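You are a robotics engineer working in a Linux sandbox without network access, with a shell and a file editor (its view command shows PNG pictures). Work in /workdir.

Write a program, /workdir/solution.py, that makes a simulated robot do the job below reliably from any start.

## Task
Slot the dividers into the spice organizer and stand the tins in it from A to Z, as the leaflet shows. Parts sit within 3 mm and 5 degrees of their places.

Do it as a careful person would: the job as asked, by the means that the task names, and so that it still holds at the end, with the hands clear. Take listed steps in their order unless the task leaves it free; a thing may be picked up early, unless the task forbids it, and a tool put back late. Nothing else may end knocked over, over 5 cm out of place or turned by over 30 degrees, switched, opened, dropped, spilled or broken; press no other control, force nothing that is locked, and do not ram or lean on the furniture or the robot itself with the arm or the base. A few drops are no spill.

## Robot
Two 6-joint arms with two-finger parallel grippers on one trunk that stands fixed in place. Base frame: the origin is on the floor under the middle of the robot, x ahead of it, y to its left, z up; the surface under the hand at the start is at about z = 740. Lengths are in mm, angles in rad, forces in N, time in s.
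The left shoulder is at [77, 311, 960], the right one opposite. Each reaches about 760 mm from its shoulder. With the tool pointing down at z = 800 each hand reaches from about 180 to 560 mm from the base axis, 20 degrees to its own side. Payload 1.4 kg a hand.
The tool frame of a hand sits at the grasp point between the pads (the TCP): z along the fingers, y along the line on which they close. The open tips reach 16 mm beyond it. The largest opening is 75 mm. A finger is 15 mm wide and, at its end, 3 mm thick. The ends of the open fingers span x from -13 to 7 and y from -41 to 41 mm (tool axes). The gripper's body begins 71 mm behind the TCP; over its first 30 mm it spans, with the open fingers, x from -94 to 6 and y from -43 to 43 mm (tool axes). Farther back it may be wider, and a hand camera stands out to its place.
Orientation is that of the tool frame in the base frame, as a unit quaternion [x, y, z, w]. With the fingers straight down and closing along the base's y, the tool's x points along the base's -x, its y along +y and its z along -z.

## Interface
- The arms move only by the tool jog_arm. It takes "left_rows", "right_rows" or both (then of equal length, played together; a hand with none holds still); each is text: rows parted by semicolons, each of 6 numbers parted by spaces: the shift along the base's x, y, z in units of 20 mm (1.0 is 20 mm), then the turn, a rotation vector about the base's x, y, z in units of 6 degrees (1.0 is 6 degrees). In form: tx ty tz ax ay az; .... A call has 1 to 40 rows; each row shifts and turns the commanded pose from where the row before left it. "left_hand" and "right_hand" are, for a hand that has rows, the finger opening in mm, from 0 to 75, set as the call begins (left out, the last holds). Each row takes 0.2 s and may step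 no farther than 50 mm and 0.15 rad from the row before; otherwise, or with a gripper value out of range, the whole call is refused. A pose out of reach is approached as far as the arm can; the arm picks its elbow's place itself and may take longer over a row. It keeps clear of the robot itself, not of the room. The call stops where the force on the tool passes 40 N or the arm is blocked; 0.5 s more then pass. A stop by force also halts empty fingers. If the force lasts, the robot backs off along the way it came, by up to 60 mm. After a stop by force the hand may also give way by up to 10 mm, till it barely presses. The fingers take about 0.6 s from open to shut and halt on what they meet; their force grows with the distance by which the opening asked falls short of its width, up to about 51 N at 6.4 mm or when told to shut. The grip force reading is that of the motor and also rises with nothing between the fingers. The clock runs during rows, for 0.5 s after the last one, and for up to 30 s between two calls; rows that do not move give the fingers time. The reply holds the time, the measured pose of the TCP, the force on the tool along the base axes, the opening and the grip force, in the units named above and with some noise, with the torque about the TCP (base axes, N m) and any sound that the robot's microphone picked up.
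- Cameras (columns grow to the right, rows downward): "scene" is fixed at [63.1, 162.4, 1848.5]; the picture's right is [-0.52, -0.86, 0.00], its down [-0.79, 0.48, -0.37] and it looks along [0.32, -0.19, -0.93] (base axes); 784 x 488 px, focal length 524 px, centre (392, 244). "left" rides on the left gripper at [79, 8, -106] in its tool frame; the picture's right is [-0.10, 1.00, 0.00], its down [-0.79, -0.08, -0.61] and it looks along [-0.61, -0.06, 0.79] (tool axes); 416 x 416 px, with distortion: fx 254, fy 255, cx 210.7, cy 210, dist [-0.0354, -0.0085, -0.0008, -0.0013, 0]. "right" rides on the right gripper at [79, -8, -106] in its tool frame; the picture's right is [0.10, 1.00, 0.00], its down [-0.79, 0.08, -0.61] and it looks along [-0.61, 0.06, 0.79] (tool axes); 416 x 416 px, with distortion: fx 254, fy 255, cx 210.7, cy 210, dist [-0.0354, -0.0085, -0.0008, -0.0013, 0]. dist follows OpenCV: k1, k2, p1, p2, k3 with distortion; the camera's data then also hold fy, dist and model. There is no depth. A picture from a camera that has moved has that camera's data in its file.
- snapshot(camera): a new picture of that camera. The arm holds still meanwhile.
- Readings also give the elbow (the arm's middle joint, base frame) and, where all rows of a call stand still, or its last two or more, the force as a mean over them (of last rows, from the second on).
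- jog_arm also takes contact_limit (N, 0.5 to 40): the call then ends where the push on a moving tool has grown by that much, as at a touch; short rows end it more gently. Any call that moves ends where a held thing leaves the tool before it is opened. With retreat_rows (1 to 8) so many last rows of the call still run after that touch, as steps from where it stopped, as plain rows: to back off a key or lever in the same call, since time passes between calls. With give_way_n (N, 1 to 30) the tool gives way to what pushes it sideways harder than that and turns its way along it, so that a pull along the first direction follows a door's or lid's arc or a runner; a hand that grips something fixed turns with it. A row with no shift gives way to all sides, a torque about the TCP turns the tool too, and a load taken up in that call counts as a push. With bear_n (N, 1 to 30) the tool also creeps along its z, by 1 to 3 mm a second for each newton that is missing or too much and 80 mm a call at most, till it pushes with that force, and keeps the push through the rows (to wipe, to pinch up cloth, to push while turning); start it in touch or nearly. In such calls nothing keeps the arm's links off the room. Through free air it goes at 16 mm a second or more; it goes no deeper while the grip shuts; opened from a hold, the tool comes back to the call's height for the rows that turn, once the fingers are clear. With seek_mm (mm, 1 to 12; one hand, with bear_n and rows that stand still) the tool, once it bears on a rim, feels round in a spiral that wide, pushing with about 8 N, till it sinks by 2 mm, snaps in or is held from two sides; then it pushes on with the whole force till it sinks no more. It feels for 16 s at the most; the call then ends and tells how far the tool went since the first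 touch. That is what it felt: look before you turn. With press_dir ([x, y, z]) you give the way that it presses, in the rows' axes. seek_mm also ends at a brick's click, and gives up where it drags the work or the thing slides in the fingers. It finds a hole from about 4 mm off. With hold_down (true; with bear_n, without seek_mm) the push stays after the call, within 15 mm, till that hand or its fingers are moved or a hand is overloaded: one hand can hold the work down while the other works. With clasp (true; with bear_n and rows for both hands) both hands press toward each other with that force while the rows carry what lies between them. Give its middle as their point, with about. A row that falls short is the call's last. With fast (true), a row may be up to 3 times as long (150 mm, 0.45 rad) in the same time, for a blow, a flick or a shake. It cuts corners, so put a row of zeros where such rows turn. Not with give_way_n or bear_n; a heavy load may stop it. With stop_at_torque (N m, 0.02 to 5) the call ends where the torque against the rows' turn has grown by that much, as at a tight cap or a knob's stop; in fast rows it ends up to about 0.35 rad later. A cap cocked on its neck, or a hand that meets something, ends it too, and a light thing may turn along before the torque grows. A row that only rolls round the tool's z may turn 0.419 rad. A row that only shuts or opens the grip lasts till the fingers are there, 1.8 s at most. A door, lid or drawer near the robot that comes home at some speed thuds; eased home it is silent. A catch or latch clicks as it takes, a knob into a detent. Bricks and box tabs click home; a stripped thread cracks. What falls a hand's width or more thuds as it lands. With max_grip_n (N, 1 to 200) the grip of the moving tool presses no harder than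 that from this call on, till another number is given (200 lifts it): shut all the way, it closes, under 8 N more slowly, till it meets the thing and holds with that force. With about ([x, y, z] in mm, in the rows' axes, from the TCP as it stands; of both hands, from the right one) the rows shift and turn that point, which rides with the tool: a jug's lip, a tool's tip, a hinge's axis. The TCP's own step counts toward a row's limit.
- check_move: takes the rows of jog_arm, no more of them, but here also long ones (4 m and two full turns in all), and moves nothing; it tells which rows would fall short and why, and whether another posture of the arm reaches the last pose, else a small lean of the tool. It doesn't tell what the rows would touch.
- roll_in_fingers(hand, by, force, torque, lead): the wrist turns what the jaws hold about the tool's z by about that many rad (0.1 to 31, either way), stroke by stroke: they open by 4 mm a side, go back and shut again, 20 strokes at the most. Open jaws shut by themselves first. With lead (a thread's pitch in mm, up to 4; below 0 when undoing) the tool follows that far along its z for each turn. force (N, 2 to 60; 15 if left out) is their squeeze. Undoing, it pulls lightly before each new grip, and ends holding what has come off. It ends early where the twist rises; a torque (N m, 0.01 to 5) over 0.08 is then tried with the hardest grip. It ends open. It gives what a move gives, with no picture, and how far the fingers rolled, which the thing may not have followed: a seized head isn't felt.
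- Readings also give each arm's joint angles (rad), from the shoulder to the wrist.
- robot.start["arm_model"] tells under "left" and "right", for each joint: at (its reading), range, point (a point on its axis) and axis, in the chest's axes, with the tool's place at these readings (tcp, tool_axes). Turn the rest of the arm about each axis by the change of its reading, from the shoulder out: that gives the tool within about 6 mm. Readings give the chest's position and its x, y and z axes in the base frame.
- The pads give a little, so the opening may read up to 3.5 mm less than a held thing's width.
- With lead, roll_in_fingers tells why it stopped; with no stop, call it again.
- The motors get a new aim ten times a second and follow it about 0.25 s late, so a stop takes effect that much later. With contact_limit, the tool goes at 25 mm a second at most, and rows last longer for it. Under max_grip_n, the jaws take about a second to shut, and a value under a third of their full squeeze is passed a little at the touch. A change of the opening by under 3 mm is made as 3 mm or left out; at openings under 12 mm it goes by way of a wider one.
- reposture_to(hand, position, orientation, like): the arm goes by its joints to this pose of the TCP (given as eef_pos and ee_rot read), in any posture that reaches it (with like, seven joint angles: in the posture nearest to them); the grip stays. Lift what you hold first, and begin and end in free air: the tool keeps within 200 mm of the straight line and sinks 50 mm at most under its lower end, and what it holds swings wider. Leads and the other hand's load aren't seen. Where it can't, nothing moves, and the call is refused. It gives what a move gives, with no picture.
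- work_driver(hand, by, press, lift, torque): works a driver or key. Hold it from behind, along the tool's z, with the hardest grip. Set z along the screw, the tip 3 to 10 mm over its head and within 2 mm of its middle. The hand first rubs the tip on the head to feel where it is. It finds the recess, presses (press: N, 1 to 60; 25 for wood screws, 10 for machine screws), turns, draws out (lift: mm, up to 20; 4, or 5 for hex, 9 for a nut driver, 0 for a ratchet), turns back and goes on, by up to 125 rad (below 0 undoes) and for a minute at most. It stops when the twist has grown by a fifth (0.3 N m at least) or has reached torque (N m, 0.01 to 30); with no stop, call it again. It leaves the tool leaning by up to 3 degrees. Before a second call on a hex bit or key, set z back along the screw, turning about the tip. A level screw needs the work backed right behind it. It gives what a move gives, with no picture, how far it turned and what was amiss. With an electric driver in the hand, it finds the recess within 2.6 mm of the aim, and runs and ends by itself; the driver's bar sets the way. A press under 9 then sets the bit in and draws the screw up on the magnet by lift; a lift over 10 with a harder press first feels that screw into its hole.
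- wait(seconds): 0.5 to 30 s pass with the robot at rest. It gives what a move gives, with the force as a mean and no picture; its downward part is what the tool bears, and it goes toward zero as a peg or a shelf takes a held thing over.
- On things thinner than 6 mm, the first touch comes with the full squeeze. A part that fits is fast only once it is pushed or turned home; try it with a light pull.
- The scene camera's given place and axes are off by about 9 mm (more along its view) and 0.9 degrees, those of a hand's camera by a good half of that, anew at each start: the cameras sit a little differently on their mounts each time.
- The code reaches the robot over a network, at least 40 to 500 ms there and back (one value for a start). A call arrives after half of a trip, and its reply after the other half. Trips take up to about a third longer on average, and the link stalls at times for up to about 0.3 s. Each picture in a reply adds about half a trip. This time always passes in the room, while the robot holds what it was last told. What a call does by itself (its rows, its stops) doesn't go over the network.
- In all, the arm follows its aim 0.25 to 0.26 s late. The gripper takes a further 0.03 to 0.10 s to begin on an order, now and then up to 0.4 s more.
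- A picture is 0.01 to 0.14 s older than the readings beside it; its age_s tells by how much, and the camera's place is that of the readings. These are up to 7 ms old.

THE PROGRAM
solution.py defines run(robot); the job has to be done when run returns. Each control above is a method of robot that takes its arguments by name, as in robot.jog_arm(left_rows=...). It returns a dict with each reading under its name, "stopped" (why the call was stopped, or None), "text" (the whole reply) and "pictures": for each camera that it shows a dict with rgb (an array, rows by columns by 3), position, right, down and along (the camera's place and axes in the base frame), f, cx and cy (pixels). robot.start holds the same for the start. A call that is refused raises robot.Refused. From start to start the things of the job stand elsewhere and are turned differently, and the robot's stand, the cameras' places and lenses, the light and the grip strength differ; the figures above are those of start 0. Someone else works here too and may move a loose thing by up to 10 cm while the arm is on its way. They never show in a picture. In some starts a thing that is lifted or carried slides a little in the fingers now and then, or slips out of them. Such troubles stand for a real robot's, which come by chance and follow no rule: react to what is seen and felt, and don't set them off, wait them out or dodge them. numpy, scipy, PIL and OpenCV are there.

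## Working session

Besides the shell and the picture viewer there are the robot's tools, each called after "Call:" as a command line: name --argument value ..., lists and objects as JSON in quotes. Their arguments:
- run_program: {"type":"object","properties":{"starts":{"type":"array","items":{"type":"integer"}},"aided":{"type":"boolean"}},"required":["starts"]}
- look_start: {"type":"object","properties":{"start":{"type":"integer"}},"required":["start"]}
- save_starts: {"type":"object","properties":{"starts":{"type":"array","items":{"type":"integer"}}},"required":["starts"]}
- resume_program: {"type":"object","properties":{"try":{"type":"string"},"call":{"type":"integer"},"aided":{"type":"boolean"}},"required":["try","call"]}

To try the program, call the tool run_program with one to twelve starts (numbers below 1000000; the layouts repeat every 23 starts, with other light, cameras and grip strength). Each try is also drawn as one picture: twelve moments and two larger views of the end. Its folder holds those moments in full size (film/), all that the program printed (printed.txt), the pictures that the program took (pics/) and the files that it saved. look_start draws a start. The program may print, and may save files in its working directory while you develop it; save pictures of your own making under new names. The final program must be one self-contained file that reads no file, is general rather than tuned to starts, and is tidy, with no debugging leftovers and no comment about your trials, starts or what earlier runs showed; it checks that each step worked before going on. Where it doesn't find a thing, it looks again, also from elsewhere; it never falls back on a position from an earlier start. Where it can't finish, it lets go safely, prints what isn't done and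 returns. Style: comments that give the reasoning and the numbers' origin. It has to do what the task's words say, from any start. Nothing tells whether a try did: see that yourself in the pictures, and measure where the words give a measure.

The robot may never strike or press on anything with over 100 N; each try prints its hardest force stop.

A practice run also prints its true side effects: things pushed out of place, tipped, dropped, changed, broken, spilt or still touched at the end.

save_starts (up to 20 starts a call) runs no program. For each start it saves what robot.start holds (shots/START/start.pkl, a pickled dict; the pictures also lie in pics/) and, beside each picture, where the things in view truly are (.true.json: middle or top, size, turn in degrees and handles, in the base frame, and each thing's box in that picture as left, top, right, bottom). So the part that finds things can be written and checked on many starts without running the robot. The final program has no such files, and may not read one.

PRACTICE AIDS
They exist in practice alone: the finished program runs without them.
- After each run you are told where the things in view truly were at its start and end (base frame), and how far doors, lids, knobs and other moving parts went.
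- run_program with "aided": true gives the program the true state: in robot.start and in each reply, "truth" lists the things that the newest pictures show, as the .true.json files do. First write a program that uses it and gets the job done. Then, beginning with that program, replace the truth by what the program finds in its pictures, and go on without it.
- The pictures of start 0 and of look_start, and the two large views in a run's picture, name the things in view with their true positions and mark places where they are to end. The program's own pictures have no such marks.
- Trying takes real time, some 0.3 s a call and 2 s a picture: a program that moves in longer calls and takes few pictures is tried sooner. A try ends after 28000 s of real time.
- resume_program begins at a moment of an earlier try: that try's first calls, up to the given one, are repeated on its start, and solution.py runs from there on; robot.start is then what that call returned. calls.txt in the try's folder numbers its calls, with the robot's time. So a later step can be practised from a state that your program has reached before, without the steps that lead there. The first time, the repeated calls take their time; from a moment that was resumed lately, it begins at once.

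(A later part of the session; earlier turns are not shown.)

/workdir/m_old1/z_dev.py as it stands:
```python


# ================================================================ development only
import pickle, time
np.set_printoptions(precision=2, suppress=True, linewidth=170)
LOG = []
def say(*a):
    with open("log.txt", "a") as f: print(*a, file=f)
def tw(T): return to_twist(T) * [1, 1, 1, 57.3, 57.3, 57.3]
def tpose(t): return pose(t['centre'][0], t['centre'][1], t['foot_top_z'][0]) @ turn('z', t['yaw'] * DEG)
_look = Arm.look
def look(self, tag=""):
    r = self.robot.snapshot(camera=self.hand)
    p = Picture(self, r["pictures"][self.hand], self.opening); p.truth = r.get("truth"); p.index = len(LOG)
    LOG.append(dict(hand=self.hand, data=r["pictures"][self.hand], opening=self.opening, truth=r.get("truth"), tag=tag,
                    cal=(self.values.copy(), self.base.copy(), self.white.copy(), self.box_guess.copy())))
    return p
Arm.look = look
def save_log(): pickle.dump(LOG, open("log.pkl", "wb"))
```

```bash
cd /workdir; cat m/f_plan.py m/g_motion.py
```

```text
# ---------------------------------------------------------------- what stands where, and room for the hand

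@dataclass(eq=False)
class Part:
    name: str
    shape: object
    pose: np.ndarray = None      # where it was last seen or put
    lost: bool = True            # whether it has to be looked for
    home: np.ndarray = None      # its place in the organizer's frame, once it sits there
    done: bool = False           # whether it was seen to sit there as it should


@dataclass
class Solid:
    """An upright block with rounded corners; the pose is that of the middle of its foot."""
    pose: np.ndarray
    half: np.ndarray
    height: float
    rounding: float = 0.0

    def distance(self, points):
        local = apply(inverse(self.pose), points)
        x, y = np.moveaxis(np.abs(local[..., :2]) - self.half + self.rounding, -1, 0)
        aside = np.hypot(np.maximum(x, 0), np.maximum(y, 0)) + np.minimum(np.maximum(x, y), 0) - self.rounding
        above = local[..., 2] - self.height
        return np.hypot(np.maximum(aside, 0), np.maximum(above, 0)) + np.minimum(np.maximum(aside, above), 0)


# The deck on which the arms stand, as far as check_move keeps a hand away from it.
DECK = Solid(pose(z=TABLE_Z), np.array([150.0, 430.0]), 107.0)


@dataclass
class Bench:
    """All that is known to stand on the table."""
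    box: np.ndarray = None
    leaflet: np.ndarray = None
    parts: list = field(default_factory=list)
    bare: tuple = None           # what plain_table found

    def move_box(self, place):
        self.box = pose(*place[:2, 3], TABLE_Z) @ turn("z", heading_of(place))
        for part in self.parts:
            if part.home is not None:
                part.pose = self.box @ part.home

    def solids(self, but=()):
        solids = [Solid(part.pose, part.shape.half, part.shape.height, part.shape.rounding)
                  for part in self.parts if part not in but and part.pose is not None]
        if self.box is not None:
            wall = (BOX_WALL + GROOVE_DEPTH) / 2
            for axis, side in product(np.eye(2), (1, -1)):
                solids.append(Solid(self.box @ pose(*side * axis * (BOX_HALF - wall)), np.where(axis, wall, BOX_HALF), BOX_RIM))
        if self.leaflet is not None:         # with its stand behind it, and 8 mm to spare all round
            solids.append(Solid(self.leaflet @ LeafletShape.LEAN @ pose(30), np.array([38, LeafletShape.HALF + 8]),
                                LeafletShape.HEIGHT + 8))
        return solids + [DECK]


def hand_spheres(opening):
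    """Spheres (x, y, z, radius) in the tool frame that outline fingers, body and camera, as the other hand sees them."""
    spheres = [(85, 8, -116, 14), (85, -8, -116, 14), (50, 0, -116, 12), (-44, 0, -140, 40), (-44, 0, -220, 45)]
    spheres += [(x, y, -85, 16) for x in (-80, -44, -8) for y in (-35, 0, 35)]
    for z in np.arange(16, -57, -6):
        front = np.interp(-z, -FINGER_INNER[:, 2], FINGER_INNER[:, 0]) - max(0, -40 - z)
        thickness = np.interp(-z, -FINGER_OUTER[:3, 2], FINGER_OUTER[:3, 1])
        spheres += [(x, side * (opening / 2 + out), z, 0)
                    for x in np.linspace(front, 5.5, 4) for out in (0, thickness) for side in (1, -1)]
    return np.array(spheres, float)


def clearance(tools, spheres, solids):
    """For each pose of a stack, the smallest gap between the spheres and the solids or a tray's rim."""
    centres = apply(tools, spheres[:, :3])
    gaps = centres[..., 2] - TABLE_Z - TRAY_FLOOR
    low, high = centres.reshape(-1, 3).min(0) - 80, centres.reshape(-1, 3).max(0) + 80
    for solid in solids:
        if np.linalg.norm(solid.pose[:2, 3] - np.clip(solid.pose[:3, 3], low, high)[:2]) < np.linalg.norm(solid.half):
            gaps = np.minimum(gaps, solid.distance(centres))
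    return (gaps - spheres[:, 3]).min(-1)


LINK_RADIUS = 50.0


def links_of(hand, tool):
    """An endlessly tall block round the arm's links: they lie in the upright plane through shoulder and wrist."""
    span = (tool @ inverse(WRIST_TO_TOOL))[:2, 3] - shoulder(hand)[:2]
    middle = pose(*shoulder(hand)[:2] + span / 2, TABLE_Z) @ turn("z", np.arctan2(span[1], span[0]))
    return Solid(middle, np.array([np.linalg.norm(span) / 2 + LINK_RADIUS, LINK_RADIUS]), np.inf, LINK_RADIUS)


def arm_clearance(hand, tools, spheres, solids):
    """The same as clearance, and also between the arm's links and whatever is endlessly tall."""
    wrists = (tools @ inverse(WRIST_TO_TOOL))[..., None, :3, 3]
    links = wrists + np.linspace(0, 0.7, 8)[:, None] * (shoulder(hand) - wrists)
    gaps = [solid.distance(links).min(-1) - LINK_RADIUS for solid in solids if solid.height == np.inf]
    return np.min([clearance(tools, spheres, solids), *gaps], 0)


def posture_cost(arm, tools):
    """Low where the joints are far from their limits and the wrist is straight; endless out of reach."""
    joints = arm.joints_for(tools)
    room = joint_room(joints)
    cost = 3 * np.exp(-np.maximum(room, 0) / 0.12) + 0.3 * joints[..., 4] ** 2 + 0.15 * joints[..., 5] ** 2
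    return np.where(room > 0.04, cost, np.inf)


def grip_costs(arm, place, yaws, grips, opening, solids, moves=()):
    """For each grip on a thing at this place, the cost of the best of the yaws, and the place turned by that yaw.

    The arm has to reach the thing there, at cruising height, and after each of the moves in the thing's frame.
    All things stand on the table and the hand comes from above, so its lowest pose is the tightest.
    """
    places = place @ turn("z", yaws)
    tools = places[:, None] @ grips
    stops = [tools, pose(z=CRUISE_Z - TABLE_Z) @ tools] + [places[:, None] @ move @ grips for move in moves]
    costs = np.max([posture_cost(arm, stop) for stop in stops], 0)
    fine = np.isfinite(costs)
    if fine.any():
        gaps = clearance(tools[fine], hand_spheres(opening), solids)
        costs[fine] += np.where(gaps > 1, 5 * np.exp(-np.maximum(gaps, 0) / 5), np.inf)
    return costs.min(0), places[costs.argmin(0)]


SIGHT = np.array([-np.sin(20 * DEG), 0, np.cos(20 * DEG)])      # the middle of the view that the gripper leaves free


def viewpoint(arm, point, distance, yaw, lean, solids, margin=20):
    """The free tool pose nearest to the one that shows the point from this distance, yaw and lean."""
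    further, turned, leans = np.meshgrid(np.arange(0, 161, 20), np.arange(-90, 91, 10) * DEG, np.arange(0, 61, 7.5) * DEG)
    hands = hand_pose(np.zeros(3), yaw + turned, leans)
    aimed = arm.mount[:3, 3] + (distance + further)[..., None] * SIGHT
    tools = pose(*np.moveaxis(point - (hands[..., :3, :3] @ aimed[..., None])[..., 0], -1, 0)) @ hands
    costs = posture_cost(arm, tools) + (further / 50) ** 2 + (turned / (20 * DEG)) ** 2 + ((leans - lean) / (20 * DEG)) ** 2
    for best in np.argsort(costs, axis=None)[:np.isfinite(costs).sum()]:
        tool = tools.reshape(-1, 4, 4)[best]
        spheres = hand_spheres(75)
        lowest = (apply(tool, spheres[:, :3])[:, 2] - spheres[:, 3]).min()
        if lowest > CRUISE_Z and arm_clearance(arm.hand, tool, spheres, solids) > margin:
            return tool
    return None


# ---------------------------------------------------------------- moving an arm

class Trouble(Exception):
    """A step did not go as planned; the caller looks again and decides what to do."""


class BoxMoved(Trouble):
    """The organizer is not where it was."""


def between(start, end, shift_step, turn_step=4 * DEG):
    """Poses on the straight way from start (left out) to end."""
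    shift, rotation = end[:3, 3] - start[:3, 3], to_twist(inverse(start) @ end)[3:]
    count = int(max(1, np.ceil(np.linalg.norm(shift) / shift_step), np.ceil(np.linalg.norm(rotation) / turn_step)))
    return [pose(*shift * k) @ start @ from_twist(np.r_[0, 0, 0, rotation * k]) for k in np.linspace(0, 1, count + 1)[1:]]


class Arm(Calibration):
    """One arm. All poses are true ones; the calibration turns them into what the motors are told."""

    def __init__(self, robot, hand, bench):
        super().__init__(hand)
        self.robot, self.bench, self.reply = robot, bench, robot.start
        self.command = self.reading          # rows count from the last command, not from the reading
        self.part, self.held = None, None    # what the hand holds, and its pose in the tool frame
        self.other = None                    # the other arm

    @property
    def reading(self):
        return frame(Rotation.from_quat(self.reply[self.hand + "_ee_rot"]).as_matrix(), self.reply[self.hand + "_eef_pos"])

    @property
    def tool(self):
        """Where the tool has got to."""
        return self.tool_at(joints_for(self.hand, self.reading))

    @property
    def aim(self):
        """Where the tool was last told to be."""
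        return self.tool_at(joints_for(self.hand, self.command))

    @property
    def opening(self):
        return self.reply[self.hand + "_gripper_width"]

    @property
    def force(self):
        return np.array(self.reply[self.hand + "_force"])

    def look(self):
        """A new picture, in which what the hand holds is left out."""
        picture = Picture(self, self.robot.snapshot(camera=self.hand)["pictures"][self.hand], self.opening)
        if self.part is not None:
            picture.cover_part(self.part.shape, picture.tool @ self.held)
        return picture

    def play(self, path, rest=2, opening=None, touching=False, **options):
        """Go through a list of joint readings, then rest for some rows. Tells why it stopped early, if it did.

        In free air the next move counts from where the tool came to rest. While it is touching something
        it counts from the command, so that the soft joints keep up their push.
        """
        if not np.isfinite(path).all():
            raise Trouble(f"the {self.hand} arm cannot reach")
        commands = [self.command] + [forward(self.hand, joints) for joints in path]
        commands += commands[-1:] * rest
        if opening is not None:
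            options[self.hand + "_hand"] = float(opening)
        for first in range(0, len(commands) - 1, 40):
            part = commands[first:first + 41]
            rows = [np.r_[(b[:3, 3] - a[:3, 3]) / 20, to_twist(b @ inverse(a))[3:] / (6 * DEG)]
                    for a, b in zip(part, part[1:])]
            text = "; ".join(" ".join(f"{value:.5f}" for value in row) for row in rows)
            self.reply = self.robot.jog_arm(**{self.hand + "_rows": text}, **options)
            stopped = self.reply["stopped"] or ("out of reach" in self.reply["text"] and "out of reach")
            if stopped:
                break
        self.command = commands[-1] if touching and not stopped else self.reading
        if self.part is not None and ("left the tool" in (stopped or "") or self.opening < self.part.shape.half[1] / 2.5):
            part, self.part = self.part, None
            part.pose, part.lost = pose(z=TABLE_Z - (self.tool @ self.held)[2, 3]) @ levelled(self.tool @ self.held), True
            raise Trouble(f"the {part.name} slipped out of the fingers")
        return stopped

    def reachable(self, tool):
        """The pose itself or, if it is a little too far, the nearest one that is not."""
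        inward = shoulder(self.hand) - (tool @ inverse(WRIST_TO_TOOL))[:3, 3]
        options = pose(*np.outer(inward / np.linalg.norm(inward), np.arange(0, 15, 0.5))) @ tool
        return options[np.argmax(joint_room(self.joints_for(options)) > 0.03)]

    def line(self, stops, step):
        return [self.joints_for(self.reachable(at)) for a, b in zip(stops, stops[1:]) for at in between(a, b, step)]

    def arc(self, start, goal):
        """The way on which all joints turn evenly, so that none leaves its range; it starts and ends softly."""
        start, end = self.joints_for(start), self.joints_for(goal)
        if not np.isfinite([start, end]).all():
            raise Trouble(f"the {self.hand} arm cannot reach")
        for count in range(1, 200):
            share = np.linspace(0, 1, count + 1)[:, None]
            path = start + (end - start) * (share - np.sin(2 * np.pi * share) / (3 * np.pi))
            tools = forward(self.hand, path)
            steps = np.abs([to_twist(inverse(a) @ b) for a, b in zip(tools, tools[1:])])
            if np.linalg.norm(steps[:, :3], axis=1).max() < 40 and np.linalg.norm(steps[:, 3:], axis=1).max() < 0.14:
                return list(path[1:])

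    def slide(self, *goals, step=15.0, **options):
        """Go to each of the tool poses in a straight line."""
        return self.play(self.line([self.aim, *goals], step), **options)

    def settle(self, goal, step=8.0, tolerance=0.7):
        """Go to a pose in free air, and make up for what the joints' friction leaves over."""
        for _ in range(3):
            self.slide(goal, step=step)
            if np.linalg.norm((self.tool - goal)[:3, 3]) < tolerance:
                break

    def grip(self, opening, **options):
        return self.play([], rest=5, opening=opening, **options)

    def spheres(self):
        """The outline of the hand and of what it holds."""
        spheres = hand_spheres(self.opening)
        if self.part is not None:
            (length, width), height = self.part.shape.half, self.part.shape.height
            points = list(product(np.linspace(-length, length, int(length / 12) + 2), (-width, width), (0, height)))
            spheres = np.vstack([spheres, np.c_[apply(self.held, points), np.zeros(len(points))]])
        return spheres

    def obstacles(self):
        """What stands on the table, and endlessly tall blocks round the other arm, its hand and its load."""
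        tool, spheres = self.other.tool, self.other.spheres()
        upright = pose(*tool[:2, 3], TABLE_Z) @ turn("z", yaw_of(tool))
        centres = apply(inverse(upright) @ tool, spheres[:, :3])[:, :2]
        low, high = (centres - spheres[:, 3:]).min(0), (centres + spheres[:, 3:]).max(0)
        hand = Solid(upright @ pose(*(low + high) / 2), (high - low) / 2, np.inf, 30.0)
        return self.bench.solids(but=(self.part, self.other.part)) + [hand, links_of(self.other.hand, tool)]

    def raised(self, tool, extra=0.0):
        """The pose above this one in which hand and load pass over all tins."""
        spheres = self.spheres()
        lowest = (apply(tool, spheres[:, :3])[:, 2] - spheres[:, 3]).min()
        return self.reachable(pose(z=max(0, CRUISE_Z + extra - lowest)) @ tool)

    def drawn_in(self, tool, radius):
        """The pose turned upright and drawn back towards the shoulder, short of the leaflet."""
        out = tool[:2, 3] - shoulder(self.hand)[:2]
        heading = np.arctan2(out[1], out[0])
        yaw = heading + np.clip(wrapped(yaw_of(tool) - heading), -1.2, 1.2)
        place = shoulder(self.hand)[:2] + out * min(1, radius / np.linalg.norm(out))
        return self.raised(hand_pose([*place, tool[2, 3]], yaw, 0.6 * np.arccos(-tool[2, 2])), 25)

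    def route(self, goal):
        """A way up, over and down to a tool pose, and its smallest gap: the first of a few that keeps well clear."""
        start, solids, best = self.aim, self.obstacles(), ([], -np.inf)
        for extra, radius in ((0, None), (25, None), (50, None), (0, 440), (0, 360), (0, 280)):
            stops = [self.raised(start, extra), self.raised(goal, extra)]
            if radius:
                stops[1:1] = self.drawn_in(start, radius), self.drawn_in(goal, radius)
            if joint_room(self.joints_for(np.array(stops[1:]))).min() < 0 or np.isnan(self.joints_for(stops[0])).any():
                continue
            over = [joints for a, b in zip(stops, stops[1:]) for joints in self.arc(a, b)]
            gap = arm_clearance(self.hand, np.array([self.tool_at(joints) for joints in over]), self.spheres(), solids).min()
            if gap > best[1]:
                best = self.line([start, stops[0]], 20) + over + self.line([stops[-1], goal], 15), gap
            if gap > 14:
                break
        return best

    def travel(self, goal, make_way=True, **options):
        """Go to a tool pose through free air; the other arm makes way if need be."""
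        path, gap = self.route(goal)
        if gap < 14 and make_way and self.other.part is None:
            self.other.park()
            path, gap = self.route(goal)
        if gap < 2:
            raise Trouble(f"there is no free way for the {self.hand} arm")
        stopped = self.play(path, rest=3, **options)
        if stopped:
            raise Trouble(f"the {self.hand} arm was stopped on its way: {stopped}")

    def rise(self):
        """Go straight up until hand and load are above all tins."""
        self.slide(self.raised(self.aim), step=12)

    def polar(self, radius, inward, z, lean):
        """A tool pose that faces away from the shoulder; inward is its heading towards the other arm, in degrees."""
        yaw = -SIDE[self.hand] * inward * DEG
        position = shoulder(self.hand) * [1, 1, 0] + [radius * np.cos(yaw), radius * np.sin(yaw), z]
        return hand_pose(position, yaw, lean * DEG)

    def park(self):
        """Wait at the robot's side, out of the other arm's way."""
        rest = self.polar(250, -45, 970, 0)
        if np.linalg.norm((self.tool - rest)[:3, 3]) > 30:
            self.travel(rest, make_way=False)

    def view(self, point, distance, aside, lean):
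        """A picture of the point from about this distance, aside and lean (degrees); None if it is out of reach."""
        outward = np.arctan2(*(point - shoulder(self.hand))[1::-1])
        tool = viewpoint(self, point, distance, outward + aside * DEG, lean * DEG, self.bench.solids(but=[self.part]))
        if tool is None:
            return None
        self.travel(tool, opening=None if self.part else 75)
        return self.look()
```

```bash
cd /workdir; cat m/h_survey.py m/i_take.py
```

```text
# ---------------------------------------------------------------- looking over the table

# Tool poses (radius, heading inward, height, lean) that are safe before anything is known, and whose
# pictures together show an arm's half of the table.
SWEEP = ((190, -30, 1000, 0), (190, 30, 1000, 0), (330, 28, 1020, 10), (430, 22, 1020, 25),
         (430, -2, 1020, 25), (430, -26, 1020, 25), (330, -22, 1020, 10), (270, -52, 1000, 0))
# Views of the organizer (distance, aside, lean) that bend every joint differently.
CLOSE_VIEWS = ((260, 50, 0), (230, 70, 25), (240, 0, 30), (240, -60, 20), (240, -50, 0))


def calibrate(arm):
    """Sweep over the table, then look closely at the organizer. Returns the pictures."""
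    arm.forget()
    arm.other.park()
    pictures = []
    for view in SWEEP:
        arm.travel(arm.polar(*view), opening=75)
        pictures.append(arm.look())
    arm.learn_white(pictures)
    arm.learn_fingers(pictures)
    scores, guesses = zip(*[guess_box(picture.develop()) for picture in pictures])
    distant = [picture for picture, score in zip(pictures, scores) if score > 250]      # a whole organizer scores 800
    if not distant:
        raise Trouble(f"the {arm.hand} hand does not see the organizer")
    arm.box_guess = guesses[np.argmax(scores)]
    close = [arm.view(arm.box[:3, 3] + [0, 0, 40], *view) for view in CLOSE_VIEWS]
    close = [picture for picture in close if picture is not None]
    if len(close) < 4 or np.sort(arm.learn_box(close, distant))[1] < 0.3:
        raise Trouble(f"the {arm.hand} hand's pictures of the organizer do not agree")
    say('CAL', arm.hand, np.round([f.share for f in arm.box_fits.values()], 2), arm.values[:6] / DEG, round(arm.values[16], 1))
    return pictures + close


def line_up(left, right):
    """Shift each arm's world so that both have the organizer at one place, and return that place."""
    shift, angle = (right.box - left.box)[:3, 3], wrapped(heading_of(right.box) - heading_of(left.box), np.pi)
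    say('LINEUP', shift, angle / DEG)
    if np.linalg.norm(shift) > 40 or abs(angle) > 6 * DEG:       # more than the joints' offsets can explain
        raise Trouble("the organizer was moved between the two arms' looks")
    box = pose(*shift / 2) @ left.box @ turn("z", angle / 2)
    for arm in (left, right):
        arm.base = box @ turn("z", np.pi * np.round((heading_of(arm.box) - heading_of(box)) / np.pi)) @ inverse(arm.box)
    return box


def assign(parts, places, votes):
    """Give the places that were found to the parts that match them best. Votes has a row for each place.

    A part most likely stands where it stood; it takes good evidence to move one that nobody misses.
    """
    trust = [3 if part.pose is not None and apart(part.pose, place) < 16 else 1 if part.lost else 0.4
             for place in places for part in parts]
    scores = np.reshape(np.ravel(votes) * trust, (len(places), len(parts)))
    for at, which in zip(*linear_sum_assignment(-scores)):
        if scores[at, which] > 0.1:
            if parts[which].lost or apart(parts[which].pose, places[at]) > 8: say('  SEEN', parts[which].name, places[at][:3, 3], 'vote', round(np.reshape(votes, scores.shape)[at, which], 2), 'other', np.delete(np.reshape(votes, scores.shape)[at], which).max(initial=0).round(2), '' if parts[which].pose is None else round(apart(parts[which].pose, places[at])))
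            parts[which].pose, parts[which].lost = places[at], False


def notice_tins(bench, pictures):
    """Bring the places of the loose tins that these pictures show up to date."""
    tins = [part for part in bench.parts if part.shape is TIN_SHAPE]
    loose = [k for k, tin in enumerate(tins) if tin.home is None]
    sightings = [seen for seen in merged(pictures, [sight_tins(picture, bench.leaflet) for picture in pictures])
                 if all(tin.home is None or apart(tin.pose, seen.pose) > 25 for tin in tins)]
    assign([tins[k] for k in loose], [seen.pose for seen in sightings], [seen.votes[loose] for seen in sightings])


def notice_dividers(bench, pictures):
    """The same for the loose dividers; the long one first, since a piece of it looks like a short one."""
    grid, wood = red_wood_map(pictures)
    wood[within(bench.box, BOX_HALF + 8, grid)] = 0
    for shape in (LONG_SHAPE, SHORT_SHAPE):
        loose = [part for part in bench.parts if part.shape is shape and part.home is None]
        found = find_dividers(pictures, grid, wood, shape, len(loose))
        assign(loose, [place for place, _ in found], [[vote] * len(loose) for _, vote in found])
        for part in loose:
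            if not part.lost:
                wood[within(part.pose, shape.half + 10, grid)] = 0


def nearest_arm(arms, point):
    return min(arms, key=lambda arm: np.linalg.norm(point - shoulder(arm.hand)))


def look_around(arms, point):
    """Pictures of a place from three sides."""
    pictures = [nearest_arm(arms, point).view(point, 300, aside, 10) for aside in (55, 0, -55)]
    return [picture for picture in pictures if picture is not None]


def survey(arms, bench):
    """Calibrate both arms and find all things."""
    bench.box = None
    pictures = [picture for arm in arms for picture in calibrate(arm)]
    box = line_up(*arms)
    pictures = [picture.develop() for picture in pictures]
    bench.move_box(plate_side(pictures, box))
    bench.leaflet, bench.bare = find_leaflet(pictures), plain_table(pictures)
    notice_tins(bench, pictures)
    notice_dividers(bench, pictures)
    # The short dividers stand close behind each other and hide one another from most sides.
    shorts = [part for part in bench.parts if part.shape is SHORT_SHAPE and not part.lost]
    if 0 < len(shorts) < len(GROOVES):
        middle = np.median([part.pose[:3, 3] for part in shorts], 0) + [0, 0, DIVIDER_HEIGHT / 2]
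        notice_dividers(bench, pictures + look_around(arms, middle))


def search(arms, bench, part):
    """Look for a part where it was last seen, then all over the table."""
    notice = notice_tins if part.shape is TIN_SHAPE else notice_dividers
    last = (bench.box if part.pose is None else part.pose)[:3, 3] * [1, 1, 0] + [0, 0, TABLE_Z + 30]
    pictures = [] if part.pose is None else look_around(arms, last)
    if pictures:
        notice(bench, pictures)
    points = np.array(list(product((310, 470, 630), range(-620, 480, 155), [TABLE_Z + 30])))
    for point in sorted(points, key=lambda point: np.linalg.norm(point - last)):
        if not part.lost:
            return
        picture = nearest_arm(arms, point).view(point, 280, 0, 15)
        if picture is not None:
            pictures.append(picture)
            notice(bench, [picture] if part.shape is TIN_SHAPE else pictures)
    if part.lost:
        raise Trouble(f"the {part.name} is nowhere to be seen")


def box_shape(bench, but=None):
    """The organizer with what sits in it."""
    contents = []
    for part in bench.parts:
        if part.home is not None and part is not but:
            square = pose(*part.home[:3, 3]) if part.shape is TIN_SHAPE else part.home
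            corners = apply(square, corners_of((*-part.shape.half, 0), (*part.shape.half, part.shape.height)))
            contents.append((corners.min(0), corners.max(0)))
    return BoxShape(contents)


def locate_box(picture, bench, shift=3.0):
    """The organizer's pose as this picture has it, small tilts included: they make up for the arm's errors."""
    box, fit = locate(picture, bench.box, box_shape(bench), spread_of((shift, shift, 2), (0.5, 0.5, shift / 4)))
    if fit.share < 0.2 or fit.support < 30:
        raise BoxMoved("the organizer is not where it was")
    return box


def find_box_again(arms, bench):
    """Look for the organizer after somebody has moved it. It is taken not to have been turned round."""
    arm = next((arm for arm in arms if arm.part is not None), nearest_arm(arms, bench.box[:3, 3]))
    for aside in (0, 40, -40):
        picture = arm.view(bench.box[:3, 3], 400, aside, 0)
        guess = None if picture is None else guess_box(picture)[1]
        if guess is None:
            continue
        guess = guess @ turn("z", np.pi * np.round((heading_of(bench.box) - heading_of(guess)) / np.pi))
        box, fit = locate(picture, guess, box_shape(bench), spread_of((8, 8, 2), (0.5, 0.5, 3)))
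        if fit.share > 0.3:
            return bench.move_box(box)
    raise Trouble("the organizer is nowhere to be seen")


# ---------------------------------------------------------------- taking a part and letting it go

PAD = np.array([-3.0, 0.0, 6.0])         # the middle of a finger's pad in the tool frame


def grip_at(x, z, lean):
    """The tool's pose in a part's frame that puts the pads' middle at this point, with the camera on the +x side."""
    return hand_pose([x, 0, z], np.pi, lean * DEG) @ pose(*-PAD)


def filled(picture, place, shape):
    """The share of a divider's inside that has its colour."""
    pixels = picture.pixels_of(apply(place, shape.core))[None]
    shown = picture.shows(pixels)
    return shape.likeness(picture.sample(pixels))[shown].sum() / (shown.sum() + 1)


def sight(picture, part, doubt):
    """Correct the pose of the part that is to be taken; doubt is how far off it may be."""
    round_one = part.shape is TIN_SHAPE
    spread = spread_of((doubt, doubt, 2), (0.4, 0.4, 0.01 if round_one else doubt / 2))
    if round_one:
        found, fit = locate_tin(picture, part.pose, spread)
        say('   sight', getattr(picture, 'index', ''), round(fit.share, 2), round(fit.support), tw(inverse(part.pose) @ found)[:3])
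    else:
        found, fit = locate(picture, part.pose, part.shape, spread, search=doubt > 2)
    if not round_one: say('   filled', filled(picture, found, part.shape))
    if fit.share < 0.22 or not (round_one or filled(picture, found, part.shape) > 0.4):
        part.lost = True
        raise Trouble(f"the {part.name} is not where it was")
    part.pose = levelled(found)


def check_room(arm, part, picture, tool):
    """Make sure that no tin has been put where the hand is about to go."""
    notice_tins(arm.bench, [picture])
    if clearance(tool, arm.spheres(), arm.bench.solids(but=[part])) < -2:
        raise Trouble(f"something stands in the way of the {part.name}")


def take(arm, part, place, grip, opening):
    """Grasp a standing part and lift it. The place is its pose, turned so that the grip fits it."""
    hover, steep = arm.raised(place @ grip), -grip[2, 2] > np.cos(32 * DEG)
    # From a hand that leans far, the camera sees the lids edge-on; so it first looks from higher up.
    first = None if steep else viewpoint(arm, apply(place, (0, 0, 50)), 200, yaw_of(hover), 25 * DEG, arm.bench.solids())
    arm.travel(hover if first is None else first, opening=opening)
    picture = arm.look()
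    part.home, part.lost = None, part.shape is TIN_SHAPE        # a tin has to be recognised once more
    check_room(arm, part, picture, place @ grip)
    if part.lost or apart(part.pose, place) > 15:
        raise Trouble(f"the {part.name} is not where it was")
    part.pose = pose(*(part.pose - place)[:2, 3]) @ place
    if first is not None:
        arm.travel(arm.raised(part.pose @ grip))
        picture = arm.look()
    sight(picture, part, 3 if part.shape is TIN_SHAPE else 4.5)
    arm.slide(pose(z=35) @ part.pose @ grip, rest=0)
    if arm.slide(part.pose @ grip, step=8, rest=3) == "out of reach":
        # The robot keeps the hand off its own deck; the open jaws leave room to stand a little aside.
        arm.slide(pose(x=4) @ arm.aim, pose(x=4) @ part.pose @ grip, step=8, rest=3)
    sight(arm.look(), part, 2)
    seen = to_twist(inverse(part.pose) @ arm.tool @ inverse(grip))
    say('  at grasp', seen * [1, 1, 1, 57.3, 57.3, 57.3])
    arm.grip(0)
    if abs(arm.opening - 2 * part.shape.half[1] + 1) > 3:
        arm.grip(opening)
        part.lost = True
        raise Trouble(f"the fingers missed the {part.name}")
    # The jaws centre the part and turn it square; the rest stays as it was seen.
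    arm.part, arm.held = part, inverse(from_twist(seen * [1, 0, 1, 0, 1, 0]) @ grip)
    arm.slide(pose(z=14) @ arm.aim, step=3, rest=0, touching=True)
    arm.rise()


def touch_down(arm, place, deepest):
    """Lower the held part until the tool stays behind its command by more than friction explains."""
    for depth in np.arange(1, deepest + 1, 2):
        arm.slide(place @ pose(z=-depth) @ inverse(arm.held), step=2, touching=True)
        if (arm.tool - arm.aim)[2, 3] > 3:
            break
    say('  down', depth, (arm.tool - arm.aim)[:3, 3], tw(inverse(place) @ arm.tool @ arm.held))


def let_go(arm, opening, home=None):
    """Take the push off, open, and rise out of the way."""
    arm.slide(arm.tool, step=3, rest=0)
    part, arm.part = arm.part, None
    part.pose, part.home = levelled(arm.tool @ arm.held) if home is None else arm.bench.box @ home, home
    arm.grip(opening)
    arm.rise()


def sliding(arm, doubt):
    """The spread of a part's pose in the fingers: it can only slide and turn between the pads."""
    pad = pose(*apply(inverse(arm.held), PAD))
    if arm.part.shape is TIN_SHAPE:
        return adjoint(pad) @ spread_of((doubt, 0.5, doubt), (0.5, doubt, 0.01))
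    return adjoint(pad) @ spread_of((doubt, 0.2, doubt), (0.1, doubt * 40 / arm.part.shape.half[0], 0.05))


def gauge_tin(arm):
    """Measure how the tin sits in the fingers. Returns the picture, with the tin left out."""
    picture = arm.look().develop()
    found, fit = locate_tin(picture, picture.tool @ arm.held, sliding(arm, 3), slides=(0, 7, 14, 21))
    pad = pose(*apply(inverse(arm.held), PAD)); say('  held', getattr(picture, 'index', ''), round(fit.share, 2), round(fit.support), tw(inverse(picture.tool @ arm.held @ pad) @ found @ pad))
    arm.held = inverse(picture.tool) @ found
    picture.cover_part(TIN_SHAPE, found)
    return picture


def set_down(arm, spot, opening):
    """Stand the held part on a bare spot, from which it can be taken with another grip or hand."""
    arm.travel(arm.raised(spot @ inverse(arm.held)))
    picture = gauge_tin(arm) if arm.part.shape is TIN_SHAPE else arm.look()
    check_room(arm, arm.part, picture, spot @ inverse(arm.held))
    arm.slide(*[pose(z=z) @ spot @ inverse(arm.held) for z in (60, 12)])
    arm.slide(pose(z=6) @ spot @ inverse(arm.held), step=3)
    touch_down(arm, pose(z=4) @ spot, 18)        # the spot may be on the table or on a tray
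    let_go(arm, opening)


# ---------------------------------------------------------------- standing the tins in

def stand_in(arm, home, opening):
    """Stand the held tin in its cell."""
    bench, tin = arm.bench, arm.part
    arm.travel(arm.raised(bench.box @ home @ inverse(arm.held)))
    box = locate_box(gauge_tin(arm), bench)
    bench.move_box(box)
    above = [box @ home @ pose(z=z) @ inverse(arm.held) for z in (TIN_HEIGHT + 5, SLOT_DEPTH + 8, SLOT_DEPTH - 10, 5)]
    arm.slide(*above[:2])
    arm.slide(above[2], step=4, touching=True)
    say('  entry', (arm.tool - arm.aim)[:3, 3])
    if (arm.tool - arm.aim)[2, 3] > 6:
        raise Trouble(f"the {tin.name} caught on the edge of its cell")
    arm.slide(above[3], step=8)
    touch_down(arm, box @ home @ pose(z=2), 11)
    let_go(arm, opening, home)


def tin_in_box(picture, bench, tin, box):
    """The pose in the organizer's frame of a tin that stands in its cell; None if it is not there.

    One picture tells a tin's distance only roughly. Here the floor's known height makes up for that.
    """
    outside = Partly(TIN_SHAPE, box_shape(bench, but=tin).blocks, tin.home)
    found, fit = locate_tin(picture, box @ tin.home, spread_of((2.5, 2.5, 0.3), (0.1, 0.1, 0.01)), outside)
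    say('   inbox', getattr(picture, 'index', ''), round(fit.share, 2), round(fit.support))
    return pose(*(inverse(box) @ found - tin.home)[:2, 3]) @ tin.home if fit.share > 0.2 else None


TOLERANCE = 1.5                  # of the task's 3 mm; the rest is left for the error of measuring


def centre(arm, tin, home, grip, opening):
    """Shift a tin that stands in its cell until it is seen in the middle. The home is turned so that the grip fits it."""
    bench = arm.bench
    hover = arm.raised(bench.box @ home @ grip)
    if apart(arm.tool, hover) > 10 or abs(wrapped(yaw_of(arm.tool) - yaw_of(hover))) > 0.1:
        arm.travel(hover, opening=opening)
    for tries_left in (3, 2, 1, 0):
        picture = arm.look()
        box = locate_box(picture, bench)
        tin.home = tin_in_box(picture, bench, tin, box)
        say('RESULT', tin.name, 3 - tries_left, None if tin.home is None else (tin.home - home)[:2, 3])
        if tin.home is None:
            tin.lost = True
            raise Trouble(f"the {tin.name} does not stand in its cell")
        bench.move_box(box)
        tin.done = apart(tin.home, home) < (TOLERANCE if tries_left else 2.2)
        if tin.done or not tries_left:
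            return
        error = (tin.home - home)[:3, 3]
        around = box @ pose(*error) @ home @ grip
        arm.slide(pose(z=25) @ around, rest=0)
        arm.settle(around, tolerance=1)
        # As they shut, the jaws push the tin to their middle.
        seen, tool = tin_in_box(arm.look(), bench, tin, box), arm.tool
        aside = 0 if seen is None else (inverse(tool) @ box @ seen)[1, 3]
        arm.grip(0)
        goal = pose(z=1) @ pose(*-box[:3, :3] @ error) @ tool @ pose(y=aside)
        arm.settle(goal, step=1, tolerance=0.5)
        say('  shift', round(aside, 1), (arm.tool - goal)[:3, 3])
        arm.grip(opening)
        arm.rise()
```

```bash
cd /workdir; cat m/j_divider.py m/k_main.py m/z_dev.py
```

```text
# ---------------------------------------------------------------- slotting the dividers in

def threading(half):
    """The stops of a divider on its way into the grooves: those for the first end, and those for the second.

    The grooves leave 0.3 mm of play, less than the arm can aim. But it gives way by 1 to 3 mm for each
    newton, so each end is pressed on the wall and wiped over its groove, at a slant so that one edge
    catches. A stop gives the first end's lower corner (x from the groove's back, y from its middle, z
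    from the rim), then the divider's yaw, tilt and roll in degrees. A corner inside the wood means a push.
    """
    wide = 1 + (half - SHORT_HALF) / 220         # the farther from the wrist, the more an end lags
    degree = 2 * half * DEG                      # how far one degree moves the second end
    first = [(-2.8, -3 * wide, 3, 4, 5, 7),                  # hover beside the groove,
             (-2.8, -3 * wide, -2.5, 4, 5, 7),               # land on the rim
             (-2.8, 7 * wide, -3, 6, 5, 7),                  # and wipe across.
             (1, 7 * wide, -4, 6, 5, 3),                     # If it has slipped off inwards, bear on the wall
             (1, -8 * wide, -4, 5.5, 5, 3),                  # and wipe back.
             (3, -1, -4, 2.5, 5, 3),
             (4, 0, -4, 4 * wide / degree, 8 / degree, 3)]   # At the groove's back, the second end is over its lips.
    second = [first[-1],
              (4, 0, -5, 4 * wide / degree, (3 - wide) / degree, 5),
              (4, 0, -5, -8 * wide / degree, (3 - wide) / degree, 5),
              (2, 0, -6, -2 / degree, 0, 1),
              (0.5, 0, -8, 0, 0, 0)]
    return np.array(first, float), np.array(second, float)


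def over_slot(half, stop):
    """A divider's pose in its slot's frame at one of those stops."""
    (x, y, z), (yaw, tilt, roll) = stop[:3], stop[3:] * DEG
    return pose(half + x, y, SLOT_DEPTH + z) @ turn("z", yaw) @ turn("y", tilt) @ turn("x", -roll) @ pose(-half)


def wipe(arm, slot, stops):
    """Lead the held divider through the stops, its ends moving by 1.5 mm a row at most."""
    half, rows = arm.part.shape.half[0], []
    for a, b in zip(stops, stops[1:]):
        way = max(np.abs(b - a).max(), np.abs(b - a)[3:5].max() * half * DEG)
        rows += list(np.linspace(a, b, int(way / 1.5) + 2)[1:])
    stopped = arm.play([arm.joints_for(slot @ over_slot(half, row) @ inverse(arm.held)) for row in rows],
                       rest=0, touching=True)
    return not stopped


def gauge(arm, doubt):
    """Measure how the divider sits in the fingers, and return the organizer's pose.

    The hand's own camera looks along the divider and tells only where it is sideways. The other hand's
    camera looks at its face and tells the rest. Both see the organizer, which ties them together.
    """
    own, side, shape, tool = arm.look(), arm.other.look(), arm.part.shape, arm.tool
    box = locate_box(own, arm.bench)
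    arm.bench.move_box(box)
    side.cover_part(shape, tool @ arm.held)
    side.cover_hand(tool, arm.opening)
    seen_tool = locate_box(side, arm.bench) @ inverse(box) @ tool
    side.develop()
    side.cover_hand(seen_tool, arm.opening, sides=[np.sign(apply(inverse(tool), side.camera[:3, 3])[1])])
    outside = Partly(shape, box_shape(arm.bench).blocks, inverse(box) @ tool @ arm.held)
    found, fit = locate(side, seen_tool @ arm.held, outside, sliding(arm, doubt))
    say('   filled', filled(side, found, shape))
    own.covered[:] = 0
    before_fingers = Partly(shape, [((-300, -20, -20), (12, 20, 60))], pose(-apply(inverse(arm.held), PAD)[0]))
    found, _ = locate(own, tool @ inverse(seen_tool) @ found, before_fingers,
                      spread_of((0.1, 0.4, 0.1), (0.3, 0.05, 0.3)), search=False)
    arm.held = inverse(tool) @ found
    return box


def corners_in(arm, slot):
    """Where the lower corners of both ends are: along the slot and across it from their places, and over the rim."""
    ends = np.outer([1, -1], [arm.part.shape.half[0], 0, 0])
    seen = apply(inverse(slot) @ arm.tool @ arm.held, ends) - ends - [0, 0, SLOT_DEPTH]
    say('  ends', seen.ravel().round(1), 'F', slot[:3, :3].T @ arm.force, 'held', tw(inverse(arm.held))[[0, 2]], round(np.arcsin(arm.held[2, 0]) / DEG, 1))
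    return seen


def push_home(arm, slot):
    """Slide the threaded divider down to the floor, rocking it a little where it binds."""
    for depth in (18, 30, SLOT_DEPTH + 5):
        for rocking in range(3):
            level = slot @ pose(z=SLOT_DEPTH - depth)
            rocks = [pose(x, y) @ turn("x", y * DEG) for x, y in ((2, 2), (-2, 2), (-2, -2), (2, -2))] * (rocking > 0)
            arm.slide(*[level @ rock @ inverse(arm.held) for rock in (*rocks, pose())], step=3, touching=True)
            height = (inverse(slot) @ arm.tool @ arm.held)[2, 3]
            say('  depth', depth, rocking, round(height, 1), arm.force)
            if height < max(SLOT_DEPTH - depth + 4, 1.5):
                break
        else:
            return False
    return True


def thread(arm, home):
    """One attempt to get both ends into their grooves and the divider down on the floor."""
    half = arm.part.shape.half[0]
    first, second = threading(half)
    arm.slide(gauge(arm, 3) @ home @ pose(z=4) @ over_slot(half, first[0]) @ inverse(arm.held), step=5)
    slot = gauge(arm, 1) @ home
    corners_in(arm, slot)
    arm.slide(slot @ over_slot(half, first[0]) @ inverse(arm.held), step=2, rest=0, touching=True)
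    if wipe(arm, slot, first):
        slot = gauge(arm, 2) @ home
        x, _, z = corners_in(arm, slot)[0]
        if x > -2 and z < -2 and wipe(arm, slot, second):
            slot = gauge(arm, 2) @ home
            if corners_in(arm, slot)[:, 2].max() < -3 and push_home(arm, slot):
                if corners_in(arm, gauge(arm, 1.5) @ home)[:, 2].max() < 1.5 - SLOT_DEPTH:
                    return True
    arm.slide(arm.tool, pose(z=12) @ arm.tool, slot @ pose(z=SLOT_DEPTH + 18) @ inverse(arm.held), step=4)
    return False


def post_watcher(arm, slot, margin):
    """Bring the other hand to where its camera looks at the held divider's face."""
    watcher, middle = arm.other, slot[:3, 3] + [0, 0, SLOT_DEPTH + 5]
    outward = np.arctan2(*(middle - shoulder(watcher.hand))[1::-1])
    facing = outward + wrapped(heading_of(slot) + np.pi / 2 - outward, np.pi)
    tool = viewpoint(watcher, middle, 270 + 0.3 * arm.part.shape.half[0], facing, 25 * DEG, watcher.obstacles(), margin)
    if tool is None:
        raise Trouble("the other hand cannot get a view of the divider")
    say('watch', round(yaw_of(tool) / DEG), round(facing / DEG), round(np.arccos(-tool[2, 2]) / DEG), round(np.linalg.norm((tool @ arm.other.mount)[:3, 3] - middle)))
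    watcher.travel(tool, make_way=False, opening=75)


def slot_in(arm, home, opening):
    """Thread the held divider into its grooves and let it go."""
    bench = arm.bench
    arm.travel(bench.box @ home @ pose(z=SLOT_DEPTH + 18) @ inverse(arm.held))
    for attempt in range(4):
        if attempt % 2 == 0:
            post_watcher(arm, bench.box @ home, 25 + 5 * attempt)
        ok = thread(arm, home)
        say('RESULT', arm.part.name, attempt, ok)
        if ok:
            arm.part.done = True
            return let_go(arm, opening, home)
    raise Trouble(f"the {arm.part.name} does not go in")


# ---------------------------------------------------------------- choosing hand, grip and way

@dataclass
class Handling:
    """How one kind of part is held."""
    grips: np.ndarray            # tool poses in the part's frame
    costs: np.ndarray            # how awkward each grip is in itself
    yaws: np.ndarray             # the turns about its upright that leave it the same
    wide: float                  # the opening in the open
    narrow: float                # the opening in the organizer
    moves: list                  # the poses through which it goes on its way in, from its place


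def divider_handling(shape, offsets):
    offsets, leans = np.array(list(product(offsets, range(0, 46, 5)))).T
    moves = [over_slot(shape.half[0], stop) for stops in threading(shape.half[0]) for stop in stops]
    return Handling(np.array([grip_at(x, 25, lean) for x, lean in zip(offsets, leans)]),
                    np.abs(offsets) / 10 + ((leans - 10) / 25) ** 2, np.array([0, np.pi]), 20, 14, moves)


def tin_handling():
    """The pads go 12 mm below the lid, so that the tips stay above the dividers. Leaning reaches farther."""
    offsets, leans = np.array([(0, lean) for lean in range(0, 71, 5)] + [(4, 65), (4, 70)]).T
    return Handling(np.array([grip_at(x, TIN_HEIGHT - 13, lean) for x, lean in zip(offsets, leans)]),
                    offsets / 2 + (leans / 35) ** 2, np.arange(0, 360, 7.5) * DEG, 56, 48, [])


# A short divider is best held by its middle. The long one is held between two of the short ones.
HANDLING = {SHORT_SHAPE: divider_handling(SHORT_SHAPE, (0, 15, 28)),
            LONG_SHAPE: divider_handling(LONG_SHAPE, (-22, -27, -32, 23, 28, 33)), TIN_SHAPE: tin_handling()}
RELAY_COST = 6.0                 # for setting a part down on the way


def bare_spots(bench, part, most=16):
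    """Places between the arms on which the part could stand clear of all else."""
    grid, room = bench.bare
    things = np.array([other.pose[:2, 3] for other in bench.parts if other.pose is not None] + [bench.box[:2, 3]])
    along = np.linspace(-1, 1, 9)[:, None] * [part.shape.half[0] - part.shape.half[1], 0, 0]
    points = grid[::3, ::3][(room[::3, ::3] > 20) & (grid[::3, ::3, 0] > min(things[:, 0].min(), 300))]
    spots, solids, needed = [], bench.solids(but=[part]), part.shape.half[1] + 10
    for point in sorted(points, key=lambda point: max(np.linalg.norm(point - shoulder(hand)) for hand in SIDE)):
        if len(spots) < most and all(apart(pose(*point), spot) > 40 for spot in spots):
            for heading in np.arange(0, 180, 180 if part.shape is TIN_SHAPE else 30) * DEG:
                foot = apply(pose(*point) @ turn("z", heading), along)
                cells = np.clip(np.rint((foot - grid[0, 0])[:, :2] / BARE_STEP).astype(int), 0, np.array(room.shape) - 1)
                if min(room[tuple(cells.T)].min(), *(solid.distance(foot).min() - 12 for solid in solids)) > needed:
                    spots.append(pose(*point) @ turn("z", heading))
    return spots


@dataclass
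class Move:
    cost: float
    arm: Arm
    grip: np.ndarray
    start: np.ndarray            # the part's pose, turned so that the grip fits it
    goal: np.ndarray             # the same where it is to stand next
    final: bool = True           # whether that is in the organizer


def plan(arms, bench, part, home):
    """The cheapest next move: straight to the part's place, or first to a spot from which it gets there."""
    how, solids = HANDLING[part.shape], bench.solids(but=[part])

    def costs_at(place, moves=()):
        opening = how.narrow if within(bench.box, BOX_HALF, place[:3, 3]) else how.wide
        return [grip_costs(arm, place, how.yaws, how.grips, opening, solids, moves) for arm in arms]

    def cheapest(taking, placing):
        costs = [first + then + how.costs for (first, _), (then, _) in zip(taking, placing)]
        k, grip = np.unravel_index(np.argmin(costs), np.shape(costs))
        return Move(costs[k][grip], arms[k], how.grips[grip], taking[k][1][grip], placing[k][1][grip])

    taking, placing = costs_at(part.pose), costs_at(bench.box @ home, how.moves)
    for arm, (costs, _) in zip(arms, taking):
        if any(holder.part is part for holder in arms):          # then hand and grip are given
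            costs[:] = np.inf
        if arm.part is part:
            costs[np.argmin([np.linalg.norm(to_twist(arm.held @ grip) * [1, 1, 1, 99, 99, 99]) for grip in how.grips])] = 0
    best = cheapest(taking, placing)
    for spot in bare_spots(bench, part) if best.cost > RELAY_COST + 2 else ():
        there = costs_at(spot)
        move = cheapest(taking, there)
        move.cost, move.final = move.cost + RELAY_COST + cheapest(there, placing).cost, False
        best = min(best, move, key=lambda option: option.cost)
    if not np.isfinite(best.cost):
        raise Trouble(f"neither arm can bring the {part.name} to its place")
    say('PLAN', part.name, best.arm.hand, 'lean', round(lean_of(best.grip) / DEG), 'x', apply(best.grip, PAD)[0].round(), 'cost', round(best.cost, 1), best.final or best.goal[:2, 3], part.pose[:2, 3])
    return best


# ---------------------------------------------------------------- the job

def advance(arms, bench, part, home):
    """Make the next move that brings a part to its place in the organizer."""
    how, move = HANDLING[part.shape], plan(arms, bench, part, home)
    if part.home is None:
        if move.arm.part is None:
            inside = within(bench.box, BOX_HALF, part.pose[:3, 3])
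            take(move.arm, part, move.start, move.grip, how.narrow if inside else how.wide)
        if not move.final:
            return set_down(move.arm, move.goal, how.wide)
        if part.shape is not TIN_SHAPE:
            return slot_in(move.arm, inverse(bench.box) @ move.goal, how.narrow)
        stand_in(move.arm, inverse(bench.box) @ move.goal, how.narrow)
        if lean_of(move.grip) > 27 * DEG:        # then the next move finds a steeper view of it
            return
    centre(move.arm, part, inverse(bench.box) @ move.goal, move.grip, how.narrow)


def bring(arms, bench, part, home):
    """Bring a part to its place in the organizer. After any trouble, look again and choose anew."""
    trouble, searches = None, 0
    for _ in range(12):
        try:
            for arm in arms if trouble else ():
                arm.rise()
            if isinstance(trouble, BoxMoved):
                find_box_again(arms, bench)
            trouble = None
            if part.lost:
                searches += 1
                search(arms, bench, part)
            advance(arms, bench, part, home)
        except Trouble as new:
            trouble = new
            print(f"{trouble}; looking again")
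            say('TROUBLE', trouble)
            if 'nowhere' in str(trouble): break
        if part.done:
            return
    raise Trouble(f"the {part.name} could not be brought to its place")


def steps_of(bench):
    """The name of each part with its place in the organizer's frame, in the leaflet's order."""
    grooves = [pose(x, 0, BOX_FLOOR) @ turn("z", np.pi / 2) for x in GROOVES]
    grooves.sort(key=lambda home: -(bench.box @ home)[1, 3])
    # Seen from the name plate, A to G fill the back row and M to T the front row, from left to right.
    cells = [pose(CELL * column, CELL * row, BOX_FLOOR) for row in (0.5, -0.5) for column in np.arange(-2.5, 3)]
    return list(zip([part.name for part in bench.parts], grooves + [pose(z=BOX_FLOOR)] + cells))


def open_steps(bench):
    return [(name, home) for name, home in steps_of(bench)
            if not any(part.name == name and part.done and apart(part.home, home) < 10 for part in bench.parts)]


def assemble(arms, bench):
    for name, home in open_steps(bench):
        alike = [part for part in bench.parts if part.name == name]
        part = min(alike, key=lambda part: (part.done, part.lost, part.lost or part.pose[0, 3]))
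        checkpoint(arms, part.name)
        try:
            bring(arms, bench, part, home)
        except Trouble as e:
            say('TROUBLE GIVEN UP', e)
            if any(arm.part for arm in arms): raise


def set_up(robot):
    bench = Bench()
    bench.parts = ([Part("short divider", SHORT_SHAPE) for _ in GROOVES] + [Part("long divider", LONG_SHAPE)]
                   + [Part(f"{spice} tin", TIN_SHAPE) for spice in SPICES])
    arms = [Arm(robot, hand, bench) for hand in SIDE]
    arms[0].other, arms[1].other = arms[1], arms[0]
    return arms, bench


def run(robot):
    arms, bench = set_up(robot)
    survey(arms, bench)
    assemble(arms, bench)
    for arm in arms:
        arm.park()


# ================================================================ development only
import pickle, time, sys
np.set_printoptions(precision=2, suppress=True, linewidth=170)
LOG = []
def say(*a):
    with open("log.txt", "a") as f: print(*a, file=f)
def tw(T): return to_twist(T) * [1, 1, 1, 57.3, 57.3, 57.3]
def tpose(t): return pose(t['centre'][0], t['centre'][1], t['foot_top_z'][0]) @ turn('z', t['yaw'] * DEG)
def look(self, tag=""):
    r = self.robot.snapshot(camera=self.hand); f = sys._getframe(1); tag = f.f_code.co_name + "<" + f.f_back.f_code.co_name
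    p = Picture(self, r["pictures"][self.hand], self.opening)
    if self.part is not None: p.cover_part(self.part.shape, p.tool @ self.held)
    p.truth = r.get("truth"); p.index = len(LOG); b = self.bench
    LOG.append(dict(hand=self.hand, data=r["pictures"][self.hand], opening=self.opening, truth=r.get("truth"), tag=tag, held=self.held, part=self.part and b.parts.index(self.part), box=b.box, leaflet=b.leaflet,
                    parts=[(q.pose, q.lost, q.home) for q in b.parts], cal=(self.values.copy(), self.base.copy(), self.white.copy(), self.box_guess.copy())))
    return p
Arm.look = look
def save_log(): pickle.dump(LOG, open("log.pkl", "wb"))
_play = Arm.play
CALLS = []
def play(self, path, rest=2, opening=None, touching=False, **options):
    want = forward(self.hand, path[-1]) if len(path) and np.isfinite(path).all() else self.command
    try: out = _play(self, path, rest, opening, touching, **options)
    except Trouble as e:
        say('!! at call', self.robot.n, 'z', self.tool[:3, 3], e, '|', self.reply['stopped'], '|', [l for l in self.reply['text'].splitlines() if 'sound' in l or 'thud' in l]); raise
    if out: say('!! stop', self.robot.n, out[:150])
    lag = self.reading[:3, 3] - want[:3, 3]; ang = np.linalg.norm(to_twist(inverse(want) @ self.reading)[3:]) / DEG
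    text = " | ".join(l for l in self.reply["text"].splitlines() if not l.startswith(("clock", "left_", "right_", "chest", "truth", "left joints", "right joints")))
    f = sys._getframe(1)
    while f.f_code.co_name in ("slide", "grip", "settle"): f = f.f_back
    with open("moves.txt", "a") as o: print(f"#{self.robot.n} {self.reply['clock']:.0f}", self.hand[0], f.f_code.co_name, len(path), "T" if touching else "", "lag", lag.round(1), round(ang, 1), "F", self.force, "w", self.opening, out or "", text[:300], file=o)
    return out
Arm.play = play
class Counting:
    def __init__(self, robot): self._r, self.n, self.start, self.Refused = robot, 0, robot.start, robot.Refused
    def __getattr__(self, name):
        f = getattr(self._r, name)
        def call(**kw):
            self.n += 1
            return f(**kw)
        return call
def checkpoint(arms, note=""):
    a = arms[0]; bench = a.bench
    st = dict(arms=[{k: getattr(x, k) for k in ("values", "covariance", "base", "white", "box_guess", "command", "held")} | dict(part=bench.parts.index(x.part) if x.part else None) for x in arms],
              box=bench.box, leaflet=bench.leaflet, bare=bench.bare, parts=[(p.pose, p.lost, p.home) for p in bench.parts], done=[p.done for p in bench.parts])
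    pickle.dump(st, open(f"cp{a.robot.n}.pkl", "wb")); say("CHECKPOINT", a.robot.n, note, 'pic', len(LOG), 't', round(max(x.reply['clock'] for x in arms)))
def restore(robot, file):
    st = pickle.load(open(file, "rb")); arms, bench = set_up(robot); bench.box, bench.leaflet, bench.bare = st["box"], st["leaflet"], st["bare"]
    for p, v in zip(bench.parts, st["parts"]): p.pose, p.lost, p.home = v
    for k, p in enumerate(bench.parts): p.done = st["done"][k] if "done" in st else p.home is not None
    for x, d in zip(arms, st["arms"]):
        d = dict(d); k = d.pop("part"); x.__dict__.update(d); x.part = None if k is None else bench.parts[k]
    return arms, bench
_run = run
def run(robot):
    try: main(Counting(robot))
    except Trouble as e: say('TROUBLE FINAL', e)
    finally: save_log()
def main(robot): _run(robot)
```

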